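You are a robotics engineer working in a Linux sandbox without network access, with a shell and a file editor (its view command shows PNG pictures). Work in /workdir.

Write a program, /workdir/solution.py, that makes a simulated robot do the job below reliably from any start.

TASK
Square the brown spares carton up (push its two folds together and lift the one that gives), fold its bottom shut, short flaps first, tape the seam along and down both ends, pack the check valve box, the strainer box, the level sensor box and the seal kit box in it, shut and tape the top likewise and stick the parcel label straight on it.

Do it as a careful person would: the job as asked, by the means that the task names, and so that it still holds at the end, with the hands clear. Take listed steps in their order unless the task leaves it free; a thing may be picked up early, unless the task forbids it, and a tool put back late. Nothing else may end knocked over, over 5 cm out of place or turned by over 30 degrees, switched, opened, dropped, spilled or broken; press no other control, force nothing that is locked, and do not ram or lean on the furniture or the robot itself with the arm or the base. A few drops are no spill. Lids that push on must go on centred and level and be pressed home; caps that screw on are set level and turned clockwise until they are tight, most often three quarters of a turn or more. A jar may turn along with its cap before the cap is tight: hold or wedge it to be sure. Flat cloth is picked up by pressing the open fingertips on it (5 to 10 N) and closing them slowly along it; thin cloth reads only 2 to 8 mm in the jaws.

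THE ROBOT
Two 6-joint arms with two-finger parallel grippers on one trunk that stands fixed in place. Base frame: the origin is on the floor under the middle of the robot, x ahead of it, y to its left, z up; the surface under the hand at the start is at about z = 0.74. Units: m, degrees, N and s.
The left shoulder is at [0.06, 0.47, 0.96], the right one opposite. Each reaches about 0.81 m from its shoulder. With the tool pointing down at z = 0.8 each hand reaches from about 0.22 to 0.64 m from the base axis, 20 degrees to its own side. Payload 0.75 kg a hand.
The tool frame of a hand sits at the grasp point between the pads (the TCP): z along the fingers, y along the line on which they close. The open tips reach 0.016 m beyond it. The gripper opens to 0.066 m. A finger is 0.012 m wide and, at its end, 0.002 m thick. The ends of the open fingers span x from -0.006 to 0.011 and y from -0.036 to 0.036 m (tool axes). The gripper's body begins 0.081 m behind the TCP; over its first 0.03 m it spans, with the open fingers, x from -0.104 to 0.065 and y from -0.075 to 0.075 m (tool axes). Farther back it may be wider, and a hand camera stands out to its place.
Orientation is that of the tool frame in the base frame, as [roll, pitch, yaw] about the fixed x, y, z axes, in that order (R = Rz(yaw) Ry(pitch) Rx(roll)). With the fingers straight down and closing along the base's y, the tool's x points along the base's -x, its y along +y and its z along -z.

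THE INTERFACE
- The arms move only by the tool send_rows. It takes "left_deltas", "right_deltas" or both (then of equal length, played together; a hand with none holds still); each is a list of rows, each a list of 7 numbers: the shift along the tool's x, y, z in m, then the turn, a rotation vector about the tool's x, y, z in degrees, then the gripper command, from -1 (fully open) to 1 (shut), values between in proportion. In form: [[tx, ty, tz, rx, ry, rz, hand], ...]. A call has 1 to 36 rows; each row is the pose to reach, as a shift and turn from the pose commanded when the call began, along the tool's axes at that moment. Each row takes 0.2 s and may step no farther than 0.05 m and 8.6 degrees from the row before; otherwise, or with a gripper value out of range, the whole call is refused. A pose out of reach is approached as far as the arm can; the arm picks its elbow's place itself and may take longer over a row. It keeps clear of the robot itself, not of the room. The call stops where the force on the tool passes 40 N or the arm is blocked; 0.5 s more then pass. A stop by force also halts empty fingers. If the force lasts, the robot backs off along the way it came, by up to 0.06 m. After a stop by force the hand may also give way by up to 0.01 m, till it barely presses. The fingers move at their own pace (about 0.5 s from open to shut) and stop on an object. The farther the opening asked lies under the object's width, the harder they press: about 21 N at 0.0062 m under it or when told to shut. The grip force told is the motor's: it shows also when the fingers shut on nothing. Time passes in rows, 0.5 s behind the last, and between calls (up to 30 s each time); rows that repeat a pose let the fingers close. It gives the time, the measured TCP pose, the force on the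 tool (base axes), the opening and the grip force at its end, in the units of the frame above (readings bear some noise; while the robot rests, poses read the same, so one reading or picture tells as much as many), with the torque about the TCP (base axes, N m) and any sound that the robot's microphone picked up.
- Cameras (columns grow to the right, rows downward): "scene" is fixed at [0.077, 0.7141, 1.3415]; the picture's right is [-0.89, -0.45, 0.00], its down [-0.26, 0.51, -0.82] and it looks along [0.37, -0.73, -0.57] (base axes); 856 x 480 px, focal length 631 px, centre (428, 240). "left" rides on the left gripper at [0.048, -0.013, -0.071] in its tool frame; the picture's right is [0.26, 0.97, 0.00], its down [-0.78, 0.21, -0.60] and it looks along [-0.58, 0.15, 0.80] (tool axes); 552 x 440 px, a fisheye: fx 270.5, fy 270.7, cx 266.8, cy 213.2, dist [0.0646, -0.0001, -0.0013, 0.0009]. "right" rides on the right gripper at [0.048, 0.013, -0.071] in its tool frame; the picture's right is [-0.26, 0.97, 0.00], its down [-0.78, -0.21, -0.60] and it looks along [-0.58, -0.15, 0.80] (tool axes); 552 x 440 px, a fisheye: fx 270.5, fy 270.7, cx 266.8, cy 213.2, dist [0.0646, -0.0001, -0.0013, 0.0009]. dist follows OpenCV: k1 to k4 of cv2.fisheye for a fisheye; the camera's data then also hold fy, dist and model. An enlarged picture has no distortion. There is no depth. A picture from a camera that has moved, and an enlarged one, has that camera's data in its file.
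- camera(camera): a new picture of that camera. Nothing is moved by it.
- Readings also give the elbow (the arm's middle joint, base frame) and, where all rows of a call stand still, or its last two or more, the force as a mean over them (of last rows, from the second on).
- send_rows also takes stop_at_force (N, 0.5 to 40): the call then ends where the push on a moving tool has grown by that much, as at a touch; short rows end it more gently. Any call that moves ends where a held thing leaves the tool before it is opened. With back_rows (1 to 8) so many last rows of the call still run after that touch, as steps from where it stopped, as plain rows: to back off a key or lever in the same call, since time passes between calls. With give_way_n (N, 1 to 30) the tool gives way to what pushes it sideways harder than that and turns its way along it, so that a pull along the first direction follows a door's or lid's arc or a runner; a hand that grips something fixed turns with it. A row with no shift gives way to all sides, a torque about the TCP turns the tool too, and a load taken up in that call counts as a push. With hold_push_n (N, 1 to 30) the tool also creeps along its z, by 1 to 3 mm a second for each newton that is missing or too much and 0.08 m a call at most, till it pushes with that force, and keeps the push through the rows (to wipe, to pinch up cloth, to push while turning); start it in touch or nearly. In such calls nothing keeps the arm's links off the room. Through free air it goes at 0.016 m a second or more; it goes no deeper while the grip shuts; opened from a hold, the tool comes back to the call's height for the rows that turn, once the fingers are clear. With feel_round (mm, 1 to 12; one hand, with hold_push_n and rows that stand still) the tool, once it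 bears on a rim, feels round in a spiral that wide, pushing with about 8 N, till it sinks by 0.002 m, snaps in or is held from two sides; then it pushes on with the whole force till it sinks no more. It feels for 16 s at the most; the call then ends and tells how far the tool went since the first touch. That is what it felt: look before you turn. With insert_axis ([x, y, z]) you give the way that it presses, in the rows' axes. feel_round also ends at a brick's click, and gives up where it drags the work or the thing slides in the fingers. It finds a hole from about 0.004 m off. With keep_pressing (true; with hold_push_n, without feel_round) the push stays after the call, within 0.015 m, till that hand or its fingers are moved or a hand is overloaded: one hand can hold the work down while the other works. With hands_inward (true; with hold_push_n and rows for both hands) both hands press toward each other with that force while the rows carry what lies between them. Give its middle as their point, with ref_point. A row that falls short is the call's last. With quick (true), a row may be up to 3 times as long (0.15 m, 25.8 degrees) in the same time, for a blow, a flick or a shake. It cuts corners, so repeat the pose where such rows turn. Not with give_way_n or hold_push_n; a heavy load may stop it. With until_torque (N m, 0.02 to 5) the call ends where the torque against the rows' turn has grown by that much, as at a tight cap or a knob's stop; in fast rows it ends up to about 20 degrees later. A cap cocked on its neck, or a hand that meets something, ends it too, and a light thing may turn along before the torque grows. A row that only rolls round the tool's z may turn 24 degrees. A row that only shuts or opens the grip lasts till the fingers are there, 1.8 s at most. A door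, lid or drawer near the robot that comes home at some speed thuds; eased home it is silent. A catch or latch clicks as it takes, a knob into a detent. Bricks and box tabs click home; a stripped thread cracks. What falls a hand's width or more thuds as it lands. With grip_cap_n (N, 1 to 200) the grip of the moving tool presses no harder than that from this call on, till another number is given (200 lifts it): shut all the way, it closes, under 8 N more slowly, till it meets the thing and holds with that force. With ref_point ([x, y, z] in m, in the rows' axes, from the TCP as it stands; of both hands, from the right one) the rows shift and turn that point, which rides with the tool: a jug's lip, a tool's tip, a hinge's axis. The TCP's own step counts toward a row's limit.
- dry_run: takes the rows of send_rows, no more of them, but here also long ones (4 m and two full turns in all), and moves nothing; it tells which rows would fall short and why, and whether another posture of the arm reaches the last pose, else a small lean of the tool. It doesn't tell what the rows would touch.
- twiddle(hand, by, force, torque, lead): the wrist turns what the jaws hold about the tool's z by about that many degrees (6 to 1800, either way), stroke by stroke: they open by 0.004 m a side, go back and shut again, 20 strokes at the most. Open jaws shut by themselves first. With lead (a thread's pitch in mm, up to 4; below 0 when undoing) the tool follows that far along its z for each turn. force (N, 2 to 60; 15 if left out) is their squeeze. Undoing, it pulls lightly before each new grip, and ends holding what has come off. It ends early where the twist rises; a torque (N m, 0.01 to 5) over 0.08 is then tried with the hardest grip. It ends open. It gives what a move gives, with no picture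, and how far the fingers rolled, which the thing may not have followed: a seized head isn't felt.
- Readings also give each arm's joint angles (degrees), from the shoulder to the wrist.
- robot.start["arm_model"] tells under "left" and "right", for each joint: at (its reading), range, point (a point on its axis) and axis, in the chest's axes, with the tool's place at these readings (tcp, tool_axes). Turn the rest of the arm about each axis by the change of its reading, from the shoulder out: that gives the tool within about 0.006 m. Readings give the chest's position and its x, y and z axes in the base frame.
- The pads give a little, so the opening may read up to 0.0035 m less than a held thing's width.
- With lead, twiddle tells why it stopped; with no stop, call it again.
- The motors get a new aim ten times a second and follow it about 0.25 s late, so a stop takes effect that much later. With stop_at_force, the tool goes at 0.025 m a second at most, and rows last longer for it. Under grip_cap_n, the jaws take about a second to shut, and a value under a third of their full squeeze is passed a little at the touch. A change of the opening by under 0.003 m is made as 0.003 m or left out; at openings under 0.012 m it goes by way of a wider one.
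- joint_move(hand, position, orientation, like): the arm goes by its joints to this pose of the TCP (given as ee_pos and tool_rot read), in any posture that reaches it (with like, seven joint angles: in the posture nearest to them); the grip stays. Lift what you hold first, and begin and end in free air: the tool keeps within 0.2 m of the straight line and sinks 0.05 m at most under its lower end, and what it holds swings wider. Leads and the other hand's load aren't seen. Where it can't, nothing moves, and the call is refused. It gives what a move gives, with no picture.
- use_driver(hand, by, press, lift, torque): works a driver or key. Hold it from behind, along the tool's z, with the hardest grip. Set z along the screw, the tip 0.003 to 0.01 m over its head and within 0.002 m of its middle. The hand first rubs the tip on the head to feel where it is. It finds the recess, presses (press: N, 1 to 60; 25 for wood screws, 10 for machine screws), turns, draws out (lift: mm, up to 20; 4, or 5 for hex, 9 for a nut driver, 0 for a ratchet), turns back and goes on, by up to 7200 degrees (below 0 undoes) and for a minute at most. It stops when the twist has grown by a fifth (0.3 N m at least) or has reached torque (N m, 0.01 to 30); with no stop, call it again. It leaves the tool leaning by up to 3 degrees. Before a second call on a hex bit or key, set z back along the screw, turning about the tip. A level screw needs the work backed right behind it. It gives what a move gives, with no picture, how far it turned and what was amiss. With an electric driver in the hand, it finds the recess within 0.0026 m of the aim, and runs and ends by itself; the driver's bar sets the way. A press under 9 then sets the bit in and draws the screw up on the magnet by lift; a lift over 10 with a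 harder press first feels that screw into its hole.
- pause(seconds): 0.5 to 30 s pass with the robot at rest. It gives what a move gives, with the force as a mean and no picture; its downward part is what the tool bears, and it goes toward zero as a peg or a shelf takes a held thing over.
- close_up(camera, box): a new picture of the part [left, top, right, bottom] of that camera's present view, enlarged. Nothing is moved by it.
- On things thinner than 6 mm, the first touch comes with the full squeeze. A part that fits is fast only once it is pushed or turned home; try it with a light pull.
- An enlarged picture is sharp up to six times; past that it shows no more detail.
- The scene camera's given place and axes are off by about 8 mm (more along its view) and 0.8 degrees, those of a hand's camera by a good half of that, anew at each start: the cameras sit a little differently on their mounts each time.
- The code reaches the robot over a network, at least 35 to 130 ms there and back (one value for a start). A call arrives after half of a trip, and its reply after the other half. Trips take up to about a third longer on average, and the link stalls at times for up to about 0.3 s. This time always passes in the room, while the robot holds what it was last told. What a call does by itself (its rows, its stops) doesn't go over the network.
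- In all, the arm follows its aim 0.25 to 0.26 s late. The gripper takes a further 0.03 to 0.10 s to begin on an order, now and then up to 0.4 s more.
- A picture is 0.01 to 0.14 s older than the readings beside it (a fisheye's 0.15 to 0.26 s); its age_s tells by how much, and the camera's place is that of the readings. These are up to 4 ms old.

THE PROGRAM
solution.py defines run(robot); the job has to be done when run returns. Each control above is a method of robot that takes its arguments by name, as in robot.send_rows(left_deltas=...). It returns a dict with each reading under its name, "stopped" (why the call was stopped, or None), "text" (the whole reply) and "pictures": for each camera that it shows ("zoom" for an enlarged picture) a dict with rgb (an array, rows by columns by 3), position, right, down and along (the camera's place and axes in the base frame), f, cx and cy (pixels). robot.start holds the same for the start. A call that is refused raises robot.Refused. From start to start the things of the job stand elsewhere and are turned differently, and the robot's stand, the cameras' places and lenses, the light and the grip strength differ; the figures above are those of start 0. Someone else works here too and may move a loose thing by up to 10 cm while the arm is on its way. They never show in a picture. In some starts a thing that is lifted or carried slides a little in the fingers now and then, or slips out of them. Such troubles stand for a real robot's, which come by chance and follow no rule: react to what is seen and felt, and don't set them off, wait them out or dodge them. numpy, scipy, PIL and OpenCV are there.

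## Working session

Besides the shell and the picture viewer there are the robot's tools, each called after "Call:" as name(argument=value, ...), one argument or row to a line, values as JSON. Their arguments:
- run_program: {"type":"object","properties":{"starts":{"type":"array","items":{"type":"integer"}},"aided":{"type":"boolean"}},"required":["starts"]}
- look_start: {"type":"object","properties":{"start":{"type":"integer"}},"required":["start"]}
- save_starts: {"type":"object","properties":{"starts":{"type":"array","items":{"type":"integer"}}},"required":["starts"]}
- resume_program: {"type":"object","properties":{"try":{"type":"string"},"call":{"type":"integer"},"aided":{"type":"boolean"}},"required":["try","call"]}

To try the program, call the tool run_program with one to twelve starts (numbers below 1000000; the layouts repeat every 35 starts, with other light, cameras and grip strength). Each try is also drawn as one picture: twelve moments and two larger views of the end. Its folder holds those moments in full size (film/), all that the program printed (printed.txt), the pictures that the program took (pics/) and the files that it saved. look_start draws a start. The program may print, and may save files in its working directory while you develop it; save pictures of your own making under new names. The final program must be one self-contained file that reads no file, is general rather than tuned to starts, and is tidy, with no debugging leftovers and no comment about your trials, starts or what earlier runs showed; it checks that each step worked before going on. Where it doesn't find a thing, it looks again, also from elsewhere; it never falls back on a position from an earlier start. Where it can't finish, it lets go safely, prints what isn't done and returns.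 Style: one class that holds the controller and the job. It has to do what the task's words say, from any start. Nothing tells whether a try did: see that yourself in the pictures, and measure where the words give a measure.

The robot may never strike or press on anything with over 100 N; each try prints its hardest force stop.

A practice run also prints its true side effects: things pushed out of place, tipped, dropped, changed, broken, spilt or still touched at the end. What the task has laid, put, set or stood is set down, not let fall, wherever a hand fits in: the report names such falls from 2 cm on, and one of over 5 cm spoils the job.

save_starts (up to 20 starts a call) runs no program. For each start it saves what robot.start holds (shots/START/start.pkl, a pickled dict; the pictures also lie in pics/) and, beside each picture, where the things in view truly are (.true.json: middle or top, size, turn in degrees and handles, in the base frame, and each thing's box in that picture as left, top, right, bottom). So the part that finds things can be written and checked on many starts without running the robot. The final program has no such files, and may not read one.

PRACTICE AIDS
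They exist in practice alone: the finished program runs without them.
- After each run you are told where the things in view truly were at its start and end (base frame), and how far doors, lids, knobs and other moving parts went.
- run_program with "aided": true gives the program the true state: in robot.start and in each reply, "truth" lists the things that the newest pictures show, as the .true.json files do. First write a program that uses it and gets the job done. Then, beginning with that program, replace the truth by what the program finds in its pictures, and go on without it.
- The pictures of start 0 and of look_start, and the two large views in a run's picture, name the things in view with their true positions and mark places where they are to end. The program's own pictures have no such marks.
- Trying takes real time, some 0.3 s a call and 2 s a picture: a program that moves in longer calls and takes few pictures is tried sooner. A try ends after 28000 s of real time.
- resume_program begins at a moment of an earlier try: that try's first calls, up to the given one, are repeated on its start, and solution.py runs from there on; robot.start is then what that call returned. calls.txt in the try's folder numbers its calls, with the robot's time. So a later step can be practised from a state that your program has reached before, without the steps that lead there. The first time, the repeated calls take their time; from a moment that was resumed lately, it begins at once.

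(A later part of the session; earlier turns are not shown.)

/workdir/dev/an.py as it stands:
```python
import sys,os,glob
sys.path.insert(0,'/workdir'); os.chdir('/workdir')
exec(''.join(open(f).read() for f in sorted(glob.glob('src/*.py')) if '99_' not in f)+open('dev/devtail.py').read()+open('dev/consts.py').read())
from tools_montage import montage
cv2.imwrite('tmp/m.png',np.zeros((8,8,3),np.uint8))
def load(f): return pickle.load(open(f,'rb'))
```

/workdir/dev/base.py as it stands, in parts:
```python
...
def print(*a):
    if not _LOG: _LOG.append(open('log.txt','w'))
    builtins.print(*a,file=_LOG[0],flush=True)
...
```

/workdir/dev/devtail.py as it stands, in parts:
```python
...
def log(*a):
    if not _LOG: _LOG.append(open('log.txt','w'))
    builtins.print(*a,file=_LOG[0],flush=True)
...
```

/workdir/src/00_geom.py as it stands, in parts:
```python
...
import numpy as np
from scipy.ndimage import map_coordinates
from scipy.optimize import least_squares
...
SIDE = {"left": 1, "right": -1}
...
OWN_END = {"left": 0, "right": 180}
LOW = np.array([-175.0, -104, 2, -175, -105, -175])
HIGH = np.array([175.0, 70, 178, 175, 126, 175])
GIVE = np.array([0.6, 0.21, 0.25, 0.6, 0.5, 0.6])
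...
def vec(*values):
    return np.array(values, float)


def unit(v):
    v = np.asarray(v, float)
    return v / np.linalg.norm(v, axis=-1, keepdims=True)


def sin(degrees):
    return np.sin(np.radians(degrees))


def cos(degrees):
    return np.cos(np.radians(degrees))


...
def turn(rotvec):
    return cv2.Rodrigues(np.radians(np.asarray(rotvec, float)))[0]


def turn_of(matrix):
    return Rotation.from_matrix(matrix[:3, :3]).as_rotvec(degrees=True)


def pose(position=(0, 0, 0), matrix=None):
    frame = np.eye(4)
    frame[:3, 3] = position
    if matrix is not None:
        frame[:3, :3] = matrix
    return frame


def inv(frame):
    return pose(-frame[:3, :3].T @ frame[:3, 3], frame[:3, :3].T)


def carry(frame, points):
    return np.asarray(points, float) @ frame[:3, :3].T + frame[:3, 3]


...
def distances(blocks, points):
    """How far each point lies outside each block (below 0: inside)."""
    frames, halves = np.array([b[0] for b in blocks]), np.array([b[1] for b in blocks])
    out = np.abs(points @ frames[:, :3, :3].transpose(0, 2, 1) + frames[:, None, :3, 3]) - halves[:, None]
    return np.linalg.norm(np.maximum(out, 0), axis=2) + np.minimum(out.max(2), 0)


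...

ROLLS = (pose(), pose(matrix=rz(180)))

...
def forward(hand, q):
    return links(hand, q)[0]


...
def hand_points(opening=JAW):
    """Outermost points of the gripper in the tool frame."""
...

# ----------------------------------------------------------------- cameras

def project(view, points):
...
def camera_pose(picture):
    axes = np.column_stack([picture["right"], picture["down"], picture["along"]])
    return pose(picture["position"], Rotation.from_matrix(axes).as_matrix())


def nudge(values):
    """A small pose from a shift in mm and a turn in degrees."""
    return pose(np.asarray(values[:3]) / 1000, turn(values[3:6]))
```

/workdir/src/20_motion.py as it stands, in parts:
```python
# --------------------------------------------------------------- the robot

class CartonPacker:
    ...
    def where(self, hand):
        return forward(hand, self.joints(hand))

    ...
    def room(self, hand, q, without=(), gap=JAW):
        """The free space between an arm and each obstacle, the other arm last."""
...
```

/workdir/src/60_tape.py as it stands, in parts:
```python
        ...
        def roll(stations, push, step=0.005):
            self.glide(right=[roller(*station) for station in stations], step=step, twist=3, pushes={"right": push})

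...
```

View /workdir/runs/053_start31/film.png

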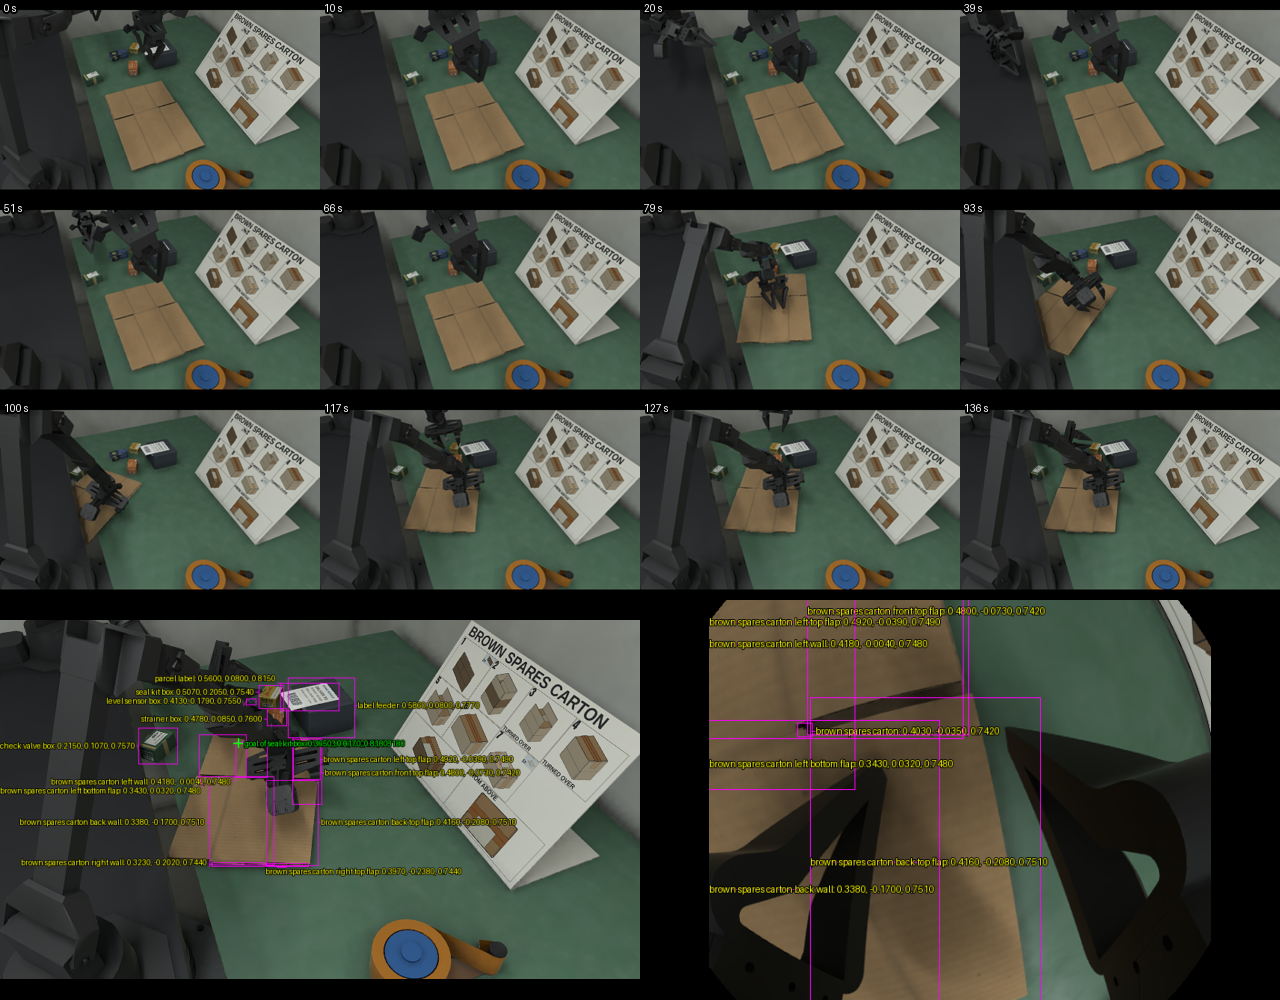

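```bash
cd /workdir; for k in 0 4 8 11 18 19 21 33 34; do echo == $k; grep -v "^t \|^left" runs/053_start$k/log.txt | cut -c1-230; done; grep -m1 TEXT runs/053_start2/log.txt | cut -c150-700
```

```text
== 0
right 197 [[-59, -64, 157, 31, 104, -86], [0, 37, 85, 38, 86, -162], [98, 13, 118, -50, 67, -144], [161, -56, 160, -46, 116, -24], [35, -41, 158, 42, 27, 93], [112, 3, 112, -33, 81, 152], [96, 36, 62, -28, 103, 155], [-54, -2, 145
TEXT 31 ["right hand out of reach, approached as far as the arm can: row 11 (row 11: the arm would meet the robot's body; short by 0.019 m and 4.0 degrees)"] ['stopped', 'text', 'time_s', 'right hand out of reach, approached as fa
TEXT 37 ["right hand out of reach, approached as far as the arm can: row 18 (row 18: the arm would meet the robot's body; short by 0.009 m and 5.0 degrees)"] ['stopped', 'text', 'time_s', 'right hand out of reach, approached as fa
TEXT 39 ["right hand out of reach, approached as far as the arm can: row 1 (row 1: the arm would meet the robot's body; short by 0.007 m and 4.0 degrees)"] ['stopped', 'text', 'time_s', 'right hand out of reach, approached as far 
TEXT 40 ["right hand out of reach, approached as far as the arm can: row 1 (row 1: the arm would meet the robot's body; short by 0.012 m and 7.0 degrees)"] ['stopped', 'text', 'time_s', 'right hand out of reach, approached as far 
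TEXT 42 ['right hand out of reach, approached as far as the arm can: row 8 (row 8: joint 6 at its end (1 is at the shoulder); short by 0.003 m and 2.0 degrees)'] ['stopped', 'text', 'time_s', 'right hand out of reach, approached a
TEXT 44 ['right hand out of reach, approached as far as the arm can: row 1 (row 1: joint 6 at its end (1 is at the shoulder); short by 0.034 m and 6.0 degrees)'] ['stopped', 'text', 'time_s', 'right hand out of reach, approached a
TEXT 46 ['right hand out of reach, approached as far as the arm can: row 1 (row 1: joint 6 at its end (1 is at the shoulder); short by 0.033 m and 5.0 degrees)'] ['stopped', 'text', 'time_s', 'right hand out of reach, approached a
TEXT 48 ['right hand out of reach, approached as far as the arm can: row 2 (row 2: joint 6 at its end (1 is at the shoulder); short by 0.015 m and 6.0 degrees)'] ['stopped', 'text', 'time_s', 'right hand out of reach, approached a
TEXT 50 ['right hand out of reach, approached as far as the arm can: row 1 (row 1: joint 6 at its end (1 is at the shoulder); short by 0.018 m and 6.0 degrees)'] ['stopped', 'text', 'time_s', 'right hand out of reach, approached a
== 4
right 136 [[-2, 1, 148, 83, 39, -104], [71, 45, 63, -44, 85, -160], [111, -9, 160, -82, 60, -124], [-7, 8, 134, -108, -43, 25], [79, 14, 127, -64, 50, 157], [41, 29, 58, -2, 83, 161], [-31, 12, 124, 67, 70, 138], [111, -9, 160, 98
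== 8
right 151 [[60, -65, 162, -47, 37, -94], [76, 43, 66, -43, 87, -155], [-7, 2, 144, 75, 42, -160], [-7, 2, 144, -105, -42, 20], [84, 28, 100, -41, 78, 103], [119, -6, 149, -50, 82, 58], [-20, 40, 74, 55, 93, 149], [125, -4, 154, 11
FAILED <run_path>.Trouble: the left hand cannot work at [0.475 0.045 0.87 ]

== 11
right 157 [[14, -67, 164, 56, 49, 79], [-33, -5, 148, 69, 68, 131], [45, 27, 61, 7, 85, 165], [123, 5, 135, -47, 86, 57], [105, -48, 157, -64, 68, -50], [110, 38, 82, -55, 90, -144], [13, -8, 142, -109, -33, -15], [74, -15, 163, 8
== 18
right 212 [[-34, 39, 81, 24, 115, -66], [39, -57, 162, -12, 32, -133], [121, 0, 124, -48, 96, -76], [100, 49, 63, -45, 109, -139], [-120, -15, 158, 26, 93, 108], [55, -19, 151, -23, 27, 134], [58, 25, 95, -13, 82, 122], [162, -48,
TEXT 39 ["right hand out of reach, approached as far as the arm can: row 16 (row 16: the arm would meet the robot's body; short by 0.005 m and 7.0 degrees)"] ['stopped', 'text', 'time_s', 'right hand out of reach, approached as fa
TEXT 41 ["right hand out of reach, approached as far as the arm can: row 6 (row 6: the arm would meet the robot's body; short by 0.004 m and 6.0 degrees)"] ['stopped', 'text', 'time_s', 'right hand out of reach, approached as far 
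TEXT 45 ['right hand out of reach, approached as far as the arm can: row 10 (row 10: joint 5 at its end (1 is at the shoulder); short by 0.006 m and 1.0 degrees)'] ['stopped', 'text', 'time_s', 'right hand out of reach, approached
TEXT 47 ['right hand out of reach, approached as far as the arm can: row 1 (row 1: joint 5 at its end (1 is at the shoulder); short by 0.007 m and 4.0 degrees)'] ['stopped', 'text', 'time_s', 'right hand out of reach, approached a
== 19
right 122 [[100, -15, 165, -91, 55, -124], [67, 43, 66, -45, 81, -162], [-10, 13, 127, 68, 46, -152], [-32, -25, 166, -90, -50, -43], [19, 30, 80, 26, 64, 128], [-32, -25, 166, 90, 50, 137], [100, -15, 165, 89, -55, 56], [72, 13, 
TEXT 45 ["right hand out of reach, approached as far as the arm can: row 8 (row 8: the arm would meet the robot's body; short by 0.008 m and 6.0 degrees)"] ['stopped', 'text', 'time_s', 'right hand out of reach, approached as far 
TEXT 47 ["right hand out of reach, approached as far as the arm can: row 24 (row 24: the arm would meet the robot's body; short by 0.013 m and 3.0 degrees)"] ['stopped', 'text', 'time_s', 'right hand out of reach, approached as fa
TEXT 49 ["right hand out of reach, approached as far as the arm can: row 1 (row 1: the arm would meet the robot's body; short by 0.021 m and 7.0 degrees)"] ['stopped', 'text', 'time_s', 'right hand out of reach, approached as far 
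== 21
right 111 [[35, -37, 146, -5, 36, -22], [103, -2, 151, 93, -56, 54], [-23, 10, 127, 73, 64, 139], [79, 21, 115, -61, 53, 152], [-23, 10, 127, -107, -64, -41], [103, -2, 151, -87, 56, -126], [52, 43, 57, -25, 77, -122], [3, 9, 133,
== 33
right 186 [[-2, -74, 157, 19, 67, -64], [-20, -2, 150, 68, 48, -165], [-13, 32, 68, 25, 104, -103], [112, 24, 109, -54, 84, -133], [127, -40, 156, -60, 82, -94], [83, -19, 157, 105, -36, 24], [78, 48, 62, -29, 104, 109], [62, 4, 1
== 34
right 132 [[-4, -39, 156, 71, 56, 46], [112, -2, 152, 100, -60, 55], [58, 24, 95, -28, 50, 164], [26, -11, 150, -93, -23, 158], [69, 42, 59, -44, 89, -106], [112, -2, 152, -80, 60, -125], [-4, -39, 156, -109, -56, -134], [1, 6, 13
grees)"] ['stopped', 'text', 'time_s', 'right hand out of reach, approached as far as the arm can', "right joints allow a turn about the tool's z of", 'chest position', 'chest axes', 'truth', 'pictures']
```

```bash
cd /workdir && python3 - <<'E'
s=open('src/00_geom.py').read()
i=s.index('# --------------------------------------------------------------- the robot')
open('src/00_geom.py','w').write(s[:i].replace("LOW = np.array([-175.0,","LOW = np.array([-125.0,").replace("HIGH = np.array([175.0, 70, 178,","HIGH = np.array([135.0, 70, 153,"))
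open('src/20_motion.py','w').write(s[i:]+open('old/src_0345/20_motion.py').read())
E
cat > dev/v0.py <<'E'
exec(open('/workdir/dev/an.py').read())
def data(k):
    D,TR=load(f'runs/053_start{k}/data.pkl')
    for d in D: d['pic']['rgb']=cv2.imdecode(d['pic']['rgb'],1)
    return D,TR
STARTS=[0,2,4,8,11,18,19,21,27,31,33,34]
E
cat > dev/t1.py <<'E'
exec(open('/workdir/dev/v0.py').read())
D,TR=data(21)
print([d['tag'] for d in D])
ims=[d['pic']['rgb'][...,::-1] for d in D if d['tag']!='cal']+[D[5]['pic']['rgb'][...,::-1]]
ims=ims[:12]
cv2.imwrite('tmp/m.png',cv2.resize(np.vstack([np.hstack(ims[i:i+4]) for i in range(0,12,4)]),None,fx=.8,fy=.8,interpolation=cv2.INTER_AREA))
print(TR['carton leaflet'],TR['blue tape gun'])
# told camera pose against readings
for h in SIDE:
    M=[]
    for d in D:
        if d['hand']==h:
            q=np.delete(np.array(d['reading'][h+'_joint angles'],float),2); m=inv(forward(h,q))@camera_pose(d['pic'])
            r=d['reading']; m2=inv(pose(r[h+'_ee_pos'],Rotation.from_euler('xyz',r[h+'_tool_rot'],degrees=True).as_matrix()))@camera_pose(d['pic'])
            M.append([*m[:3,3]*1000,*turn_of(m),*m2[:3,3]*1000,*turn_of(m2)])
    M=np.array(M); print(h,M.mean(0),M.std(0),sep='\n')
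E
timeout 100 python3 dev/t1.py
```

```text
['survey', 'survey', 'survey', 'survey', 'cal', 'cal', 'cal', 'cal', 'cal', 'cal', 'cal', 'cal', 'cal', 'cal', 'cal', 'cal', 'cal', 'cal', 'cal', 'cal', 'gun', 'check valve', 'strainer', 'level sensor', 'seal kit', 'label', 'pinch']
{'name': 'carton leaflet', 'centre': [0.789, -0.18, 0.873], 'size': [0.42, 0.193, 0.265], 'yaw': -90.0, 'tilt': 0, 'foot_top_z': [0.74, 1.005]} {'name': 'blue tape gun', 'centre': [0.429, -0.466, 0.769], 'size': [0.307, 0.125, 0.058], 'yaw': 10.0, 'tilt': 0, 'foot_top_z': [0.74, 0.798], 'handles': [[0.34, -0.499, 0.769]]}
left
[ 48.2453 -13.0311 -70.0069 -31.1679 -23.9843  72.3429  48.149  -13.0538 -69.4063 -31.1254 -23.9814  72.4018]
[0.8942 1.1825 0.6719 0.0857 0.0946 0.0776 0.7579 1.1723 0.5477 0.0799 0.0849 0.0645]
right
[ 47.8436  12.7877 -71.7924 -25.6862 -33.4336 100.8738  48.0254  12.709  -71.3734 -25.6378 -33.3767 100.8231]
[0.8722 0.6966 0.2882 0.1008 0.0844 0.069  0.5497 0.5721 0.2524 0.1186 0.0926 0.0607]Traceback (most recent call last):
  File "<stdin>", line 2, in <module>
ValueError: substring not found
```

View /workdir/tmp/m.png

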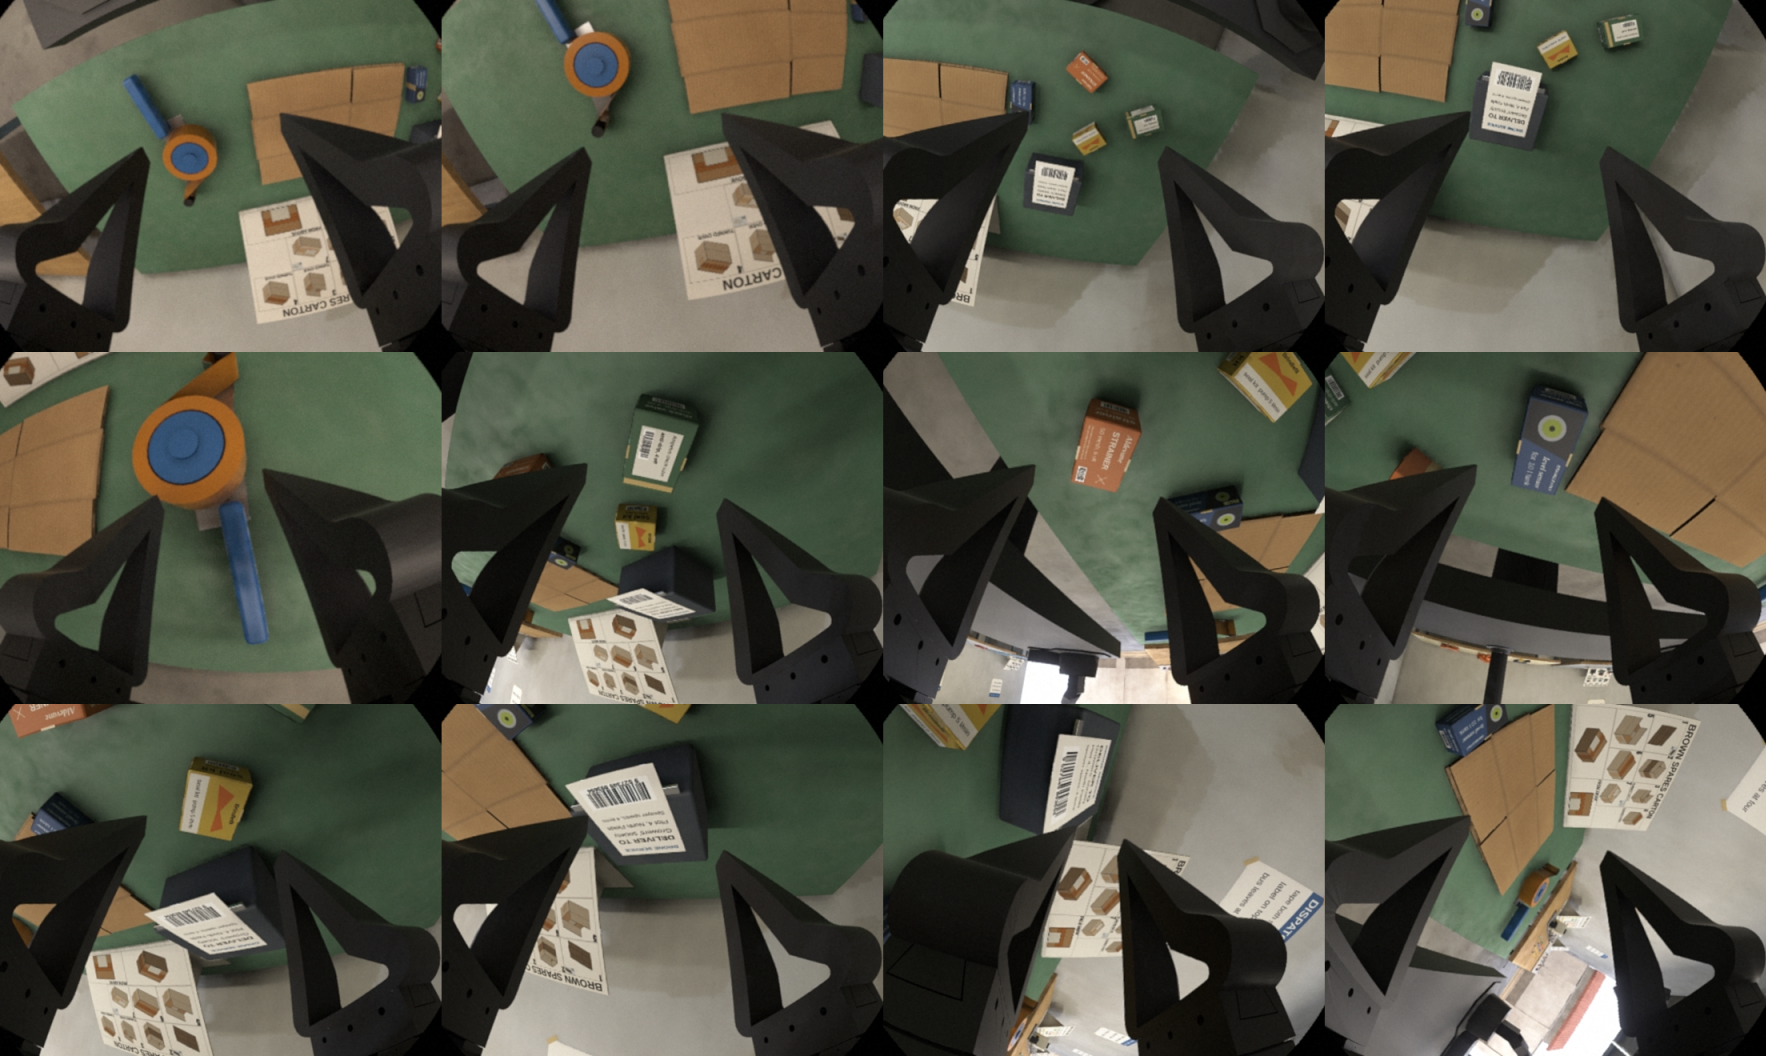

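```bash
cd /workdir && sed -i 's/LOW = np.array(\[-175.0,/LOW = np.array([-125.0,/; s/HIGH = np.array(\[175.0, 70, 178,/HIGH = np.array([135.0, 70, 153,/' src/00_geom.py && grep -n "^LOW\|^HIGH" src/00_geom.py && cat > dev/t1.py <<'E'
exec(open('/workdir/dev/v0.py').read())
D,TR=data(21)
a=[d for d in D if d['tag']=='survey']
im=np.hstack([cv2.resize(((d['pic']['rgb'][100:330,60:500,::-1]/255.)**.6*255).astype(np.uint8),None,fx=2,fy=2,interpolation=cv2.INTER_CUBIC) for d in (a[0],a[2])])
for i,(h,d) in enumerate((('right',a[0]),('left',a[2]))):
    v=dict(d['pic']); q=np.delete(np.array(d['reading'][h+'_joint angles'],float),2); v['pose']=inv(forward(h,q))@camera_pose(d['pic'])
    for p in project(v,hand_points()[[0,1,2,3,4,5,6,7,8,9,26,27,28,29,30,31,32,33,34,35]]):
        cv2.circle(im,(int((p[0]-60)*2+880*i),int((p[1]-100)*2)),3,(0,0,255),-1)
cv2.imwrite('tmp/m.png',im)
M={h:[] for h in SIDE}
for k in range(35):
    s=load(f'shots/{k}/start.pkl')
    for h in SIDE:
        q=np.delete(np.array(s[h+'_joint angles'],float),2); m=inv(forward(h,q))@camera_pose(s['pictures'][h]); M[h].append([*m[:3,3]*1000,*turn_of(m)])
for h in SIDE: print(np.mean(M[h],0),np.std(M[h],0))
E
timeout 100 python3 dev/t1.py
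```

```text
17:LOW = np.array([-125.0, -104, 2, -175, -105, -175])
18:HIGH = np.array([135.0, 70, 153, 175, 126, 175])
[ 48.2233 -12.3678 -69.2852 -31.1887 -23.994   72.3674] [0.6402 0.5453 0.3726 0.0547 0.0716 0.0484]
[ 48.0488  12.4862 -71.1082 -25.6988 -33.4153 100.8246] [0.7077 0.6666 0.5341 0.072  0.0663 0.0627]
```

View /workdir/tmp/m.png

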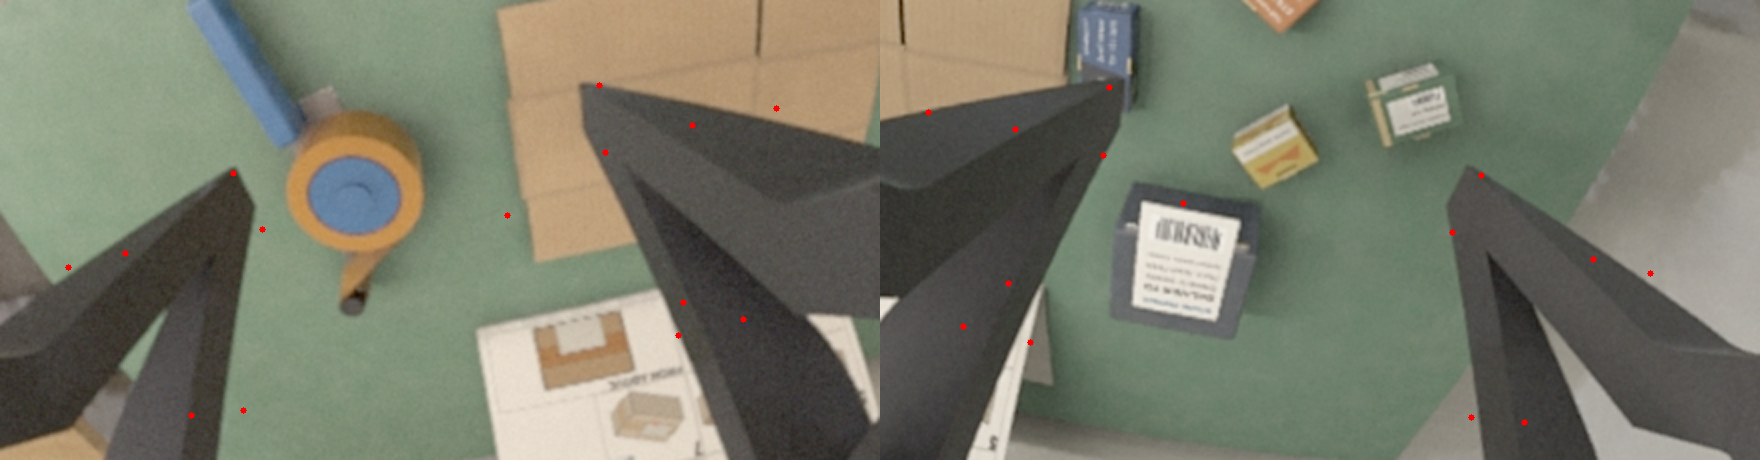

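```bash
cd /workdir && cat > dev/t1.py <<'E'
exec(open('/workdir/dev/v0.py').read())
def tints(rgb):
    logs = np.log(cv2.GaussianBlur(rgb.astype(np.float32), (0, 0), 0.8) + 6)
    return logs @ np.float32([[1, 0, 0.1], [-1, 1, 0.1], [0, -1, 0.1]])
def ref(rgb):
    f=tints(rgb[::2,::2]).reshape(-1,3); g=f[:,0]-f[:,1]; m=(f[:,0]<-.2)&(f[:,1]>-.05)&(f[:,2]>1.05)
    return np.r_[np.median(f[m],0),m.mean()] if m.any() else np.zeros(4)
for k in STARTS:
    D,TR=data(k); o=''
    for h in SIDE:
        R=np.array([ref(d['pic']['rgb']) for d in D if d['hand']==h]); o+=f"{R.mean(0).round(2)} {R.std(0)[:3].round(2)} {R[:,3].min():.2f} | "
    print(k,o)
R=np.array([ref(load(f'shots/{k}/start.pkl')['pictures'][h]['rgb']) for k in range(35) for h in SIDE]); print(R.min(0),R.max(0),R.std(0))
E
timeout 200 python3 dev/t1.py
```

```text
0 [-0.21  0.26  1.35  0.03] [0.   0.07 0.04] 0.00 | [-0.21  0.26  1.35  0.02] [0.   0.   0.02] 0.01 | 
2 [-0.23  0.26  1.39  0.15] [0.   0.   0.02] 0.07 | [-0.23  0.25  1.35  0.12] [0.   0.08 0.08] 0.00 | 
4 [-0.21  0.34  1.28  0.01] [0.   0.09 0.06] 0.00 | [-0.23  0.32  1.3   0.15] [0.   0.   0.03] 0.07 | 
8 [-0.23  0.23  1.3   0.15] [0.   0.   0.02] 0.04 | [-0.25  0.21  1.34  0.2 ] [0.01 0.01 0.03] 0.07 | 
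11 [-0.22  0.3   1.3   0.09] [0.   0.01 0.05] 0.00 | [-0.23  0.27  1.32  0.14] [0.   0.   0.02] 0.03 | 
18 [-0.22  0.22  1.4   0.1 ] [0.   0.06 0.04] 0.00 | [-0.21  0.24  1.37  0.06] [0.   0.01 0.03] 0.01 | 
19 [-0.24  0.25  1.4   0.2 ] [0.01 0.   0.03] 0.08 | [-0.24  0.29  1.43  0.17] [0.   0.   0.02] 0.09 | 
21 [-0.22  0.26  1.3   0.13] [0.01 0.01 0.04] 0.02 | [-0.21  0.29  1.32  0.03] [0.   0.   0.03] 0.01 | 
27 [-0.23  0.28  1.34  0.17] [0.   0.   0.03] 0.04 | [-0.17  0.03  0.88  0.  ] [0.11 0.04 0.55] 0.00 | 
31 [-0.31  0.16  1.33  0.22] [0.02 0.02 0.04] 0.03 | [-0.19 -0.01  0.9   0.  ] [0.09 0.01 0.42] 0.00 | 
33 [-0.23  0.29  1.35  0.13] [0.01 0.01 0.04] 0.01 | [-0.24  0.27  1.33  0.18] [0.   0.   0.02] 0.05 | 
34 [-0.23  0.22  1.31  0.16] [0.01 0.01 0.03] 0.07 | [-0.23  0.21  1.34  0.16] [0.01 0.   0.02] 0.08 | 
[-0.3386 -0.0183  1.1089  0.0002] [-0.203   0.3546  1.4221  0.3544] [0.0266 0.0669 0.048  0.093 ]
```

```bash
cd /workdir && cat > dev/t1.py <<'E'
exec(open('/workdir/dev/v0.py').read())
def tints(rgb):
    logs = np.log(cv2.GaussianBlur(rgb.astype(np.float32), (0, 0), 0.8) + 6)
    return logs @ np.float32([[1, 0, 0.1], [-1, 1, 0.1], [0, -1, 0.1]])
def ref(rgb):
    f=tints(rgb[::2,::2]).reshape(-1,3); m=(f[:,0]<-.07)&(f[:,1]-f[:,0]>.27)&(f[:,2]>1.05)
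    return np.r_[np.median(f[m],0),m.mean()] if m.any() else np.zeros(4)
for k in STARTS[:4]+[31]:
    D,TR=data(k); o=''
    for h in SIDE:
        R=np.array([ref(d['pic']['rgb']) for d in D if d['hand']==h][:7]); o+=f"{R.mean(0).round(2)} {R.std(0)[:3].round(2)} {R[:,3].min():.2f} | "
    print(k,o)
R=np.array([ref(load(f'shots/{k}/start.pkl')['pictures'][h]['rgb']) for k in range(35) for h in SIDE]); print(R.min(0),R.max(0),R.std(0))
D,TR=data(21); I=[d for d in D if d['tag']!='cal']
P={'card':(4,60,170),'tape':(4,190,120),'tapeside':(4,240,175),'hub':(4,230,90),'handle':(4,300,280),'finger':(4,420,220),'green':(5,305,130),'greenside':(5,290,70),'white':(5,265,150),'cream':(5,260,168),'orange':(6,270,160),'orside':(6,290,65),'grey':(7,310,85),'blue':(7,262,165),'yellow':(8,292,150),'yside':(8,270,80),'feeder':(9,320,150),'label':(9,215,135),'leaflet':(0,330,350),'floor':(0,250,400)}
for n,(i,x,y) in P.items():
    f=tints(I[i]['pic']['rgb']); print(n,(np.median(f[y-2:y+3,x-2:x+3],(0,1))-ref(I[i]['pic']['rgb'])[:3]).round(2),I[i]['pic']['rgb'][y,x])
E
timeout 200 python3 dev/t1.py
```

```text
0 [-0.18  0.26  1.37  0.19] [0.01 0.   0.02] 0.06 | [-0.18  0.25  1.34  0.19] [0.01 0.   0.01] 0.07 | 
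2 [-0.22  0.26  1.39  0.21] [0.01 0.   0.01] 0.10 | [-0.21  0.28  1.38  0.18] [0.03 0.02 0.01] 0.05 | 
4 [-0.16  0.33  1.33  0.21] [0.01 0.01 0.03] 0.13 | [-0.22  0.31  1.3   0.2 ] [0.02 0.01 0.02] 0.14 | 
8 [-0.2   0.22  1.32  0.25] [0.01 0.01 0.02] 0.14 | [-0.25  0.2   1.33  0.23] [0.01 0.01 0.02] 0.15 | 
31 [-0.31  0.17  1.34  0.23] [0.01 0.01 0.03] 0.16 | [-0.1   0.31  1.34  0.16] [0.01 0.01 0.03] 0.00 | 
[-0.338   0.155   1.2482  0.1687] [-0.1059  0.3351  1.4252  0.4181] [0.0412 0.0424 0.0354 0.0481]
card [0.46 0.13 0.06] [146 108  69]
tape [-0.23 -0.6  -0.02] [ 55  85 120]
tapeside [ 0.67  0.64 -0.04] [149  88  33]
hub [-0.23 -0.6  -0.03] [ 51  79 112]
handle [-0.12 -0.55 -0.04] [54 75 99]
finger [ 0.2  -0.15 -0.36] [23 23 17]
green [ 0.03  0.06 -0.02] [61 72 54]
greenside [ 0.04  0.01 -0.2 ] [35 42 31]
white [ 0.25 -0.15  0.29] [198 189 170]
cream [0.34 0.15 0.19] [167 145  95]
orange [0.5  0.05 0.13] [191 144 113]
orside [ 0.28  0.13 -0.32] [30 24 14]
grey [ 0.22 -0.21 -0.03] [67 64 62]
blue [ 0.12 -0.35  0.08] [ 89  96 108]
yellow [0.38 0.46 0.13] [143 120  55]
yside [ 0.31  0.52 -0.19] [41 37 12]
feeder [ 0.2  -0.27 -0.08] [41 43 43]
label [ 0.26 -0.18  0.35] [213 206 189]
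leaflet [ 0.25 -0.16  0.22] [218 200 180]
floor [ 0.23 -0.17  0.16] [170 161 143]
```

```bash
cd /workdir && python3 - <<'E'
s=open('src/00_geom.py').read()
i=s.index('# ----------------------------------------------------------------- cameras')
s=s[:i].replace("from scipy.ndimage import map_coordinates","from scipy.ndimage import gaussian_filter1d")
s=s.replace("ROLLS = (pose()",'''def nudge(values):
    """A small pose from a shift in mm and a turn in degrees."""
    return pose(np.asarray(values[:3]) / 1000, turn(values[3:6]))


ROLLS = (pose()''')
open('src/00_geom.py','w').write(s)
E
cat > src/10_vision.py <<'E'
# ----------------------------------------------------------------- pictures

# The span of each colour's tints, taken against those of the table: (lowest, highest).
PALETTE = {
    "table": ((-0.05, -0.05, -0.2), (0.05, 0.05, 0.15)),
    "card": ((0.4, 0.06, -0.2), (0.52, 0.2, 0.25)),
    "tape": ((0.6, 0.5, -0.2), (0.8, 0.8, 0.2)),
    "blue": ((-0.3, -0.7, -0.2), (0.05, -0.45, 0.15)),
    "white": ((0.18, -0.25, 0.15), (0.3, -0.12, 0.45)),
    "dark": ((0.12, -0.35, -0.6), (0.26, -0.15, -0.04)),
    "green": ((-0.04, -0.05, -0.3), (0.1, 0.08, 0.03)),
    "cream": ((0.3, 0.05, 0.05), (0.4, 0.2, 0.3)),
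    "orange": ((0.6, 0.05, -0.3), (0.85, 0.3, 0.2)),
    "yellow": ((0.3, 0.4, -0.2), (0.45, 0.7, 0.25)),
}
SPANS = np.float32(list(PALETTE.values()))
COLOUR = {name: number for number, name in enumerate(PALETTE)}

# The outline of a fingertip as the hand's camera sees it, from the face of its pad.
FINGER = np.array([(0.018, 0.013, -0.012), (0.009, 0.0, 0.016), (-0.001, 0.0, 0.016), (-0.016, 0.004, -0.02)])


def camera_pose(picture):
    axes = np.column_stack([picture["right"], picture["down"], picture["along"]])
    return pose(picture["position"], Rotation.from_matrix(axes).as_matrix())


def project(view, points):
    local = carry(inv(view["pose"]), points)
    out = np.hypot(local[..., 0], local[..., 1]) + 1e-12
    angle = np.arctan2(out, local[..., 2])
    scale = angle * np.polyval(view["bend"], angle ** 2) / out
    return local[..., :2] * scale[..., None] * view["focal"] + view["centre"]


def rays(view, pixels):
    flat = (np.asarray(pixels, float) - view["centre"]) / view["focal"]
    angle = out = np.linalg.norm(flat, axis=-1, keepdims=True) + 1e-12
    for _ in range(8):
        angle = out / np.polyval(view["bend"], angle ** 2)
    return np.concatenate([flat * np.sin(angle) / out, np.cos(angle)], -1) @ view["pose"][:3, :3].T


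def tints_of(rgb):
    """Red over green, green over blue and brightness of each pixel, all as logarithms."""
    logs = np.log(cv2.GaussianBlur(rgb.astype(np.float32), (0, 0), 0.8) + 6)
    return logs @ np.float32([[1, 0, 0.1], [-1, 1, 0.1], [0, -1, 0.1]])


def tints_at(view, pixels):
    """The tints at rows of pixels; not a number where the picture does not show the room."""
    return cv2.remap(view["shown"], pixels.astype(np.float32), None, cv2.INTER_LINEAR, borderValue=(np.nan,) * 3)


def likeness(tints, colours):
    span = SPANS[colours]
    off = tints - np.clip(tints, span[..., 0, :], span[..., 1, :])
    return np.exp(-(off ** 2).sum(-1) / 0.015)


def colours_along(parts, eye, directions):
    """The colour of the first part that each ray meets."""
    frames, halves = np.array([part[0] for part in parts]), np.array([part[1] for part in parts])[:, None]
    eyes = np.einsum("mij,mi->mj", frames[:, :3, :3], eye - frames[:, :3, 3])[:, None]
    steps = directions @ frames[:, :3, :3] + 1e-12
    first, last = (-halves - eyes) / steps, (halves - eyes) / steps
    near, far = np.minimum(first, last).max(2), np.maximum(first, last).min(2)
    near[(near > far) | (far < 0)] = np.inf
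    return np.array([COLOUR[part[2]] for part in parts])[near.argmin(0)] * np.isfinite(near.min(0))


def between(half, spacing):
    count = round(2 * half / spacing)
    return (np.arange(count) + 0.5) / max(count, 1) * 2 - 1


def rims(parts, spacing):
    """Points on the parts' edges, as the part's number, the place in it (-1 to 1) and the edge's direction."""
    found = [(number, *np.roll((along, a, b), axis), *frame[:3, axis])
             for number, (frame, half, _) in enumerate(parts) for axis in range(3)
             for along in between(half[axis], spacing) for a in (-1, 1) for b in (-1, 1)]
    found = np.array(found)
    return found[:, 0].astype(int), found[:, 1:4], found[:, 4:]


def points_of(parts, numbers, places):
    frames, halves = np.array([part[0] for part in parts])[numbers], np.array([part[1] for part in parts])[numbers]
    return np.einsum("nij,nj->ni", frames[:, :3, :3], places * halves) + frames[:, :3, 3]


def skin(parts, spacing):
    """Points on the parts' outer faces, with their normals and colours."""
    found = [(number, *np.roll((side, a, b), axis), *frame[:3, axis] * side)
             for number, (frame, half, _) in enumerate(parts) for axis in range(3) for side in (-1, 1)
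             for a in between(half[axis - 2], spacing) for b in between(half[axis - 1], spacing)]
    found = np.array(found)
    numbers, normals = found[:, 0].astype(int), found[:, 4:]
    points = points_of(parts, numbers, found[:, 1:4])
    outer = distances([(inv(frame), half) for frame, half, _ in parts], points + 1e-4 * normals).min(0) > 0
    outer &= normals[:, 2] > -0.9
    return points[outer], normals[outer], np.array([COLOUR[part[2]] for part in parts])[numbers[outer]]


def crossings(view, points, directions):
    """Where edge points lie in a picture, and the picture's direction across each edge."""
    spots = project(view, points)
    return spots, unit(project(view, points + 0.001 * directions) - spots + 1e-9)[:, ::-1] * (1, -1)


def edges_near(view, spots, across, sides, reach):
    """Looks across each spot for a step between two colours.

    Gives the steps' pixels, which spots were in sight, and at which of them a step was found.
    """
    offsets = np.arange(-reach - 3, reach + 3.1, 0.5)
    line = tints_at(view, spots[:, None] + across[:, None] * offsets[:, None])
    slope = np.linalg.norm(gaussian_filter1d(line, 1.5, axis=1, order=1), axis=2)[:, 6:-6]
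    before, after = line[:, :-12], line[:, 12:]
    gate = 1
    for own, other, colour, beyond in ((before, after, *sides.T[..., None]), (after, before, *sides.T[::-1, :, None])):
        gate = gate * np.where(colour > 0, likeness(own, colour), 1 - 0.9 * likeness(own, beyond))
    score = np.nan_to_num(slope * gate) * np.exp(-0.5 * (offsets[6:-6] / reach) ** 2)
    rows, best = np.arange(len(spots)), np.clip(score.argmax(1), 1, score.shape[1] - 2)
    low, peak, high = (np.nan_to_num(slope[rows, best + step]) for step in (-1, 0, 1))
    offset = offsets[6 + best] + np.clip(0.25 * (high - low) / np.maximum(2 * peak - low - high, 1e-6), -0.7, 0.7)
    return spots + across * offset[:, None], np.isfinite(slope[:, 2 * reach]), score[rows, best] > 0.012


def match_edges(parts, view, reach):
    """Pairs the edges that parts should show with steps in a picture.

    Gives the paired points (part numbers and places), their pixels, the directions across, and the number in sight.
    """
    eye = view["pose"][:3, 3]
    numbers, places, directions = rims(parts, max(0.004, 0.025 * np.linalg.norm(parts[0][0][:3, 3] - eye)))
    spots, across = crossings(view, points_of(parts, numbers, places), directions)
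    seen = np.array([colours_along(parts, eye, rays(view, spots + across * off)) for off in (-3.5, -0.1, 0.1, 3.5)])
    shown = (seen[0] == seen[1]) & (seen[2] == seen[3]) & (seen[0] != seen[3])
    shown[shown.argmax()] = True
    pixels, sighted, found = edges_near(view, spots[shown], across[shown], seen[::3, shown].T, reach)
    found &= sighted
    return numbers[shown][found], places[shown][found], pixels[found], across[shown][found], sighted.sum()


def edge_misses(parts, view, match):
    numbers, places, pixels, across, _ = match
    return ((project(view, points_of(parts, numbers, places)) - pixels) * across).sum(1)


def finger_outline(opening, side):
    return (FINGER + (0, opening / 2, 0)) * (1, side, 1)


def match_fingers(view, reach):
    """Pairs the fingertips' edges with steps in a picture: points in the tool frame, pixels, directions across."""
    points, directions = [], []
    for side in (-1, 1):
        corners = finger_outline(view["opening"], side)[::side]
        for a, b, count in zip(corners, corners[1:], (6, 3, 6)):
            points += list(np.linspace(a, b, count + 2)[1:-1])
            directions += [unit(b - a)] * count
    points, own = np.array(points), {**view, "pose": view["mount"], "shown": view["tints"]}
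    spots, across = crossings(own, points, np.array(directions))
    pixels, _, found = edges_near(own, spots, across, np.tile((0, COLOUR["dark"]), (len(points), 1)), reach)
    return points[found], pixels[found], across[found]


E
cat > dev/t1.py <<'E'
exec(open('/workdir/dev/v0.py').read())
def mkview(p,h,r):
    t=tints_of(p['rgb']); f=t[::2,::2].reshape(-1,3); t-=np.median(f[(f[:,0]<.05)&(f[:,1]-f[:,0]>.25)],0)
    q=np.delete(np.array(r[h+'_joint angles'],float),2)
    return dict(tints=t,rgb=p['rgb'],bend=[*p['dist'][::-1],1],focal=vec(p['f'],p['fy']),centre=vec(p['cx'],p['cy']),opening=r[h+'_opening'],hand=h,m0=pose((.048,-.013*SIDE[h],-.071),(inv(forward(h,q))@camera_pose(p))[:3,:3]))
V=[]
for k in range(35):
    s=load(f'shots/{k}/start.pkl'); V+=[mkview(s['pictures'][h],h,s) for h in SIDE]
def fitm(v,b,M):
    f=lambda b:np.r_[((project({**v,'pose':v['m0']@nudge(b)},M[0])-M[1])*M[2]).sum(1),b/[4,4,4,.5,.5,.5]]
    return least_squares(f,b,loss='soft_l1',f_scale=.7)
B=np.zeros((70,6))
for it,reach in enumerate((25,12,6,4,4,4,4)):
    Ms=[]
    for i,v in enumerate(V):
        v['mount']=v['m0']@nudge(B[i]); M=match_fingers(v,reach); Ms.append(M); B[i]=fitm(v,B[i],M).x
    # shape update
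    F0=FINGER.copy(); W=[]
    for v,M in zip(V,Ms):
        p=M[0].copy(); sg=np.sign(p[:,1]); p[:,1]=abs(p[:,1])-v['opening']/2; w=np.zeros((len(p),4))
        for n,x in enumerate(p):
            for j in range(3):
                t=(x-F0[j])@(F0[j+1]-F0[j])/((F0[j+1]-F0[j])**2).sum()
                if np.linalg.norm(F0[j]+t*(F0[j+1]-F0[j])-x)<1e-7: w[n,j:j+2]=1-t,t
        W.append((w,sg))
    def res(x):
        F=F0.copy(); F[:,:2]+=x[:8].reshape(4,2)/1000; o=[]
        for i,(v,M,(w,sg)) in enumerate(zip(V,Ms,W)):
            P=w@F+(0,v['opening']/2,0); P[:,1]*=sg; b=B[i]+np.r_[x[8:11] if i%2 else x[11:14],0,0,0]
            o+=[((project({**v,'pose':v['m0']@nudge(b)},P)-M[1])*M[2]).sum(1),b/[4,4,4,.5,.5,.5]*3]
        return np.concatenate(o+[x[:8]*.05])
    s=least_squares(res,np.zeros(14),loss='soft_l1',max_nfev=6); FINGER[:,:2]+=s.x[:8].reshape(4,2)/1000; B[1::2,:3]+=s.x[8:11]; B[::2,:3]+=s.x[11:14]
    print(reach,np.median(abs(s.fun)).round(2),np.mean([len(M[0]) for M in Ms]).round(1),(FINGER*1000).round(1).tolist())
print(B[::2].mean(0),B[1::2].mean(0),B.std(0))
ims=[]
for i in (0,1,8,9,20,21,62,63):
    v=V[i]; im=cv2.resize(((v['rgb'][100:330,60:500,::-1]/255.)**.6*255).astype(np.uint8),None,fx=1,fy=1)
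    for s_ in(-1,1): cv2.polylines(im,[((project({**v,'pose':v['m0']@nudge(B[i])},finger_outline(v['opening'],s_))-(60,100))*16).astype(np.int32)],False,(0,0,255),1,cv2.LINE_AA,4)
    ims.append(im)
cv2.imwrite('tmp/m.png',np.vstack([np.hstack(ims[:4]),np.hstack(ims[4:])]))
E
timeout 500 python3 dev/t1.py
```

```text
25 0.55 28.1 [[13.6, 16.0, -12.0], [7.6, -0.3, 16.0], [-2.7, -0.0, 16.0], [-14.2, 3.0, -20.0]]
12 0.26 29.4 [[13.4, 14.7, -12.0], [7.9, 0.1, 16.0], [-1.9, 0.1, 16.0], [-14.1, 3.4, -20.0]]
6 0.2 29.2 [[14.2, 13.9, -12.0], [8.7, 0.3, 16.0], [-1.2, 0.2, 16.0], [-13.5, 3.5, -20.0]]
4 0.18 29.2 [[14.5, 13.5, -12.0], [9.0, 0.4, 16.0], [-1.0, 0.3, 16.0], [-13.2, 3.5, -20.0]]
4 0.18 29.2 [[14.6, 13.3, -12.0], [9.1, 0.4, 16.0], [-0.9, 0.3, 16.0], [-13.0, 3.4, -20.0]]
4 0.18 29.2 [[14.7, 13.0, -12.0], [9.1, 0.5, 16.0], [-0.9, 0.3, 16.0], [-12.9, 3.4, -20.0]]
4 0.18 29.2 [[14.8, 12.8, -12.0], [9.1, 0.4, 16.0], [-0.8, 0.3, 16.0], [-12.8, 3.4, -20.0]]
[ 0.2874  0.3316 -1.0492 -0.0245  0.0616 -0.1285] [-0.3424 -0.3433  0.9963  0.0313 -0.03    0.151 ] [2.695  2.5067 4.9353 0.1239 0.146  0.2753]
```

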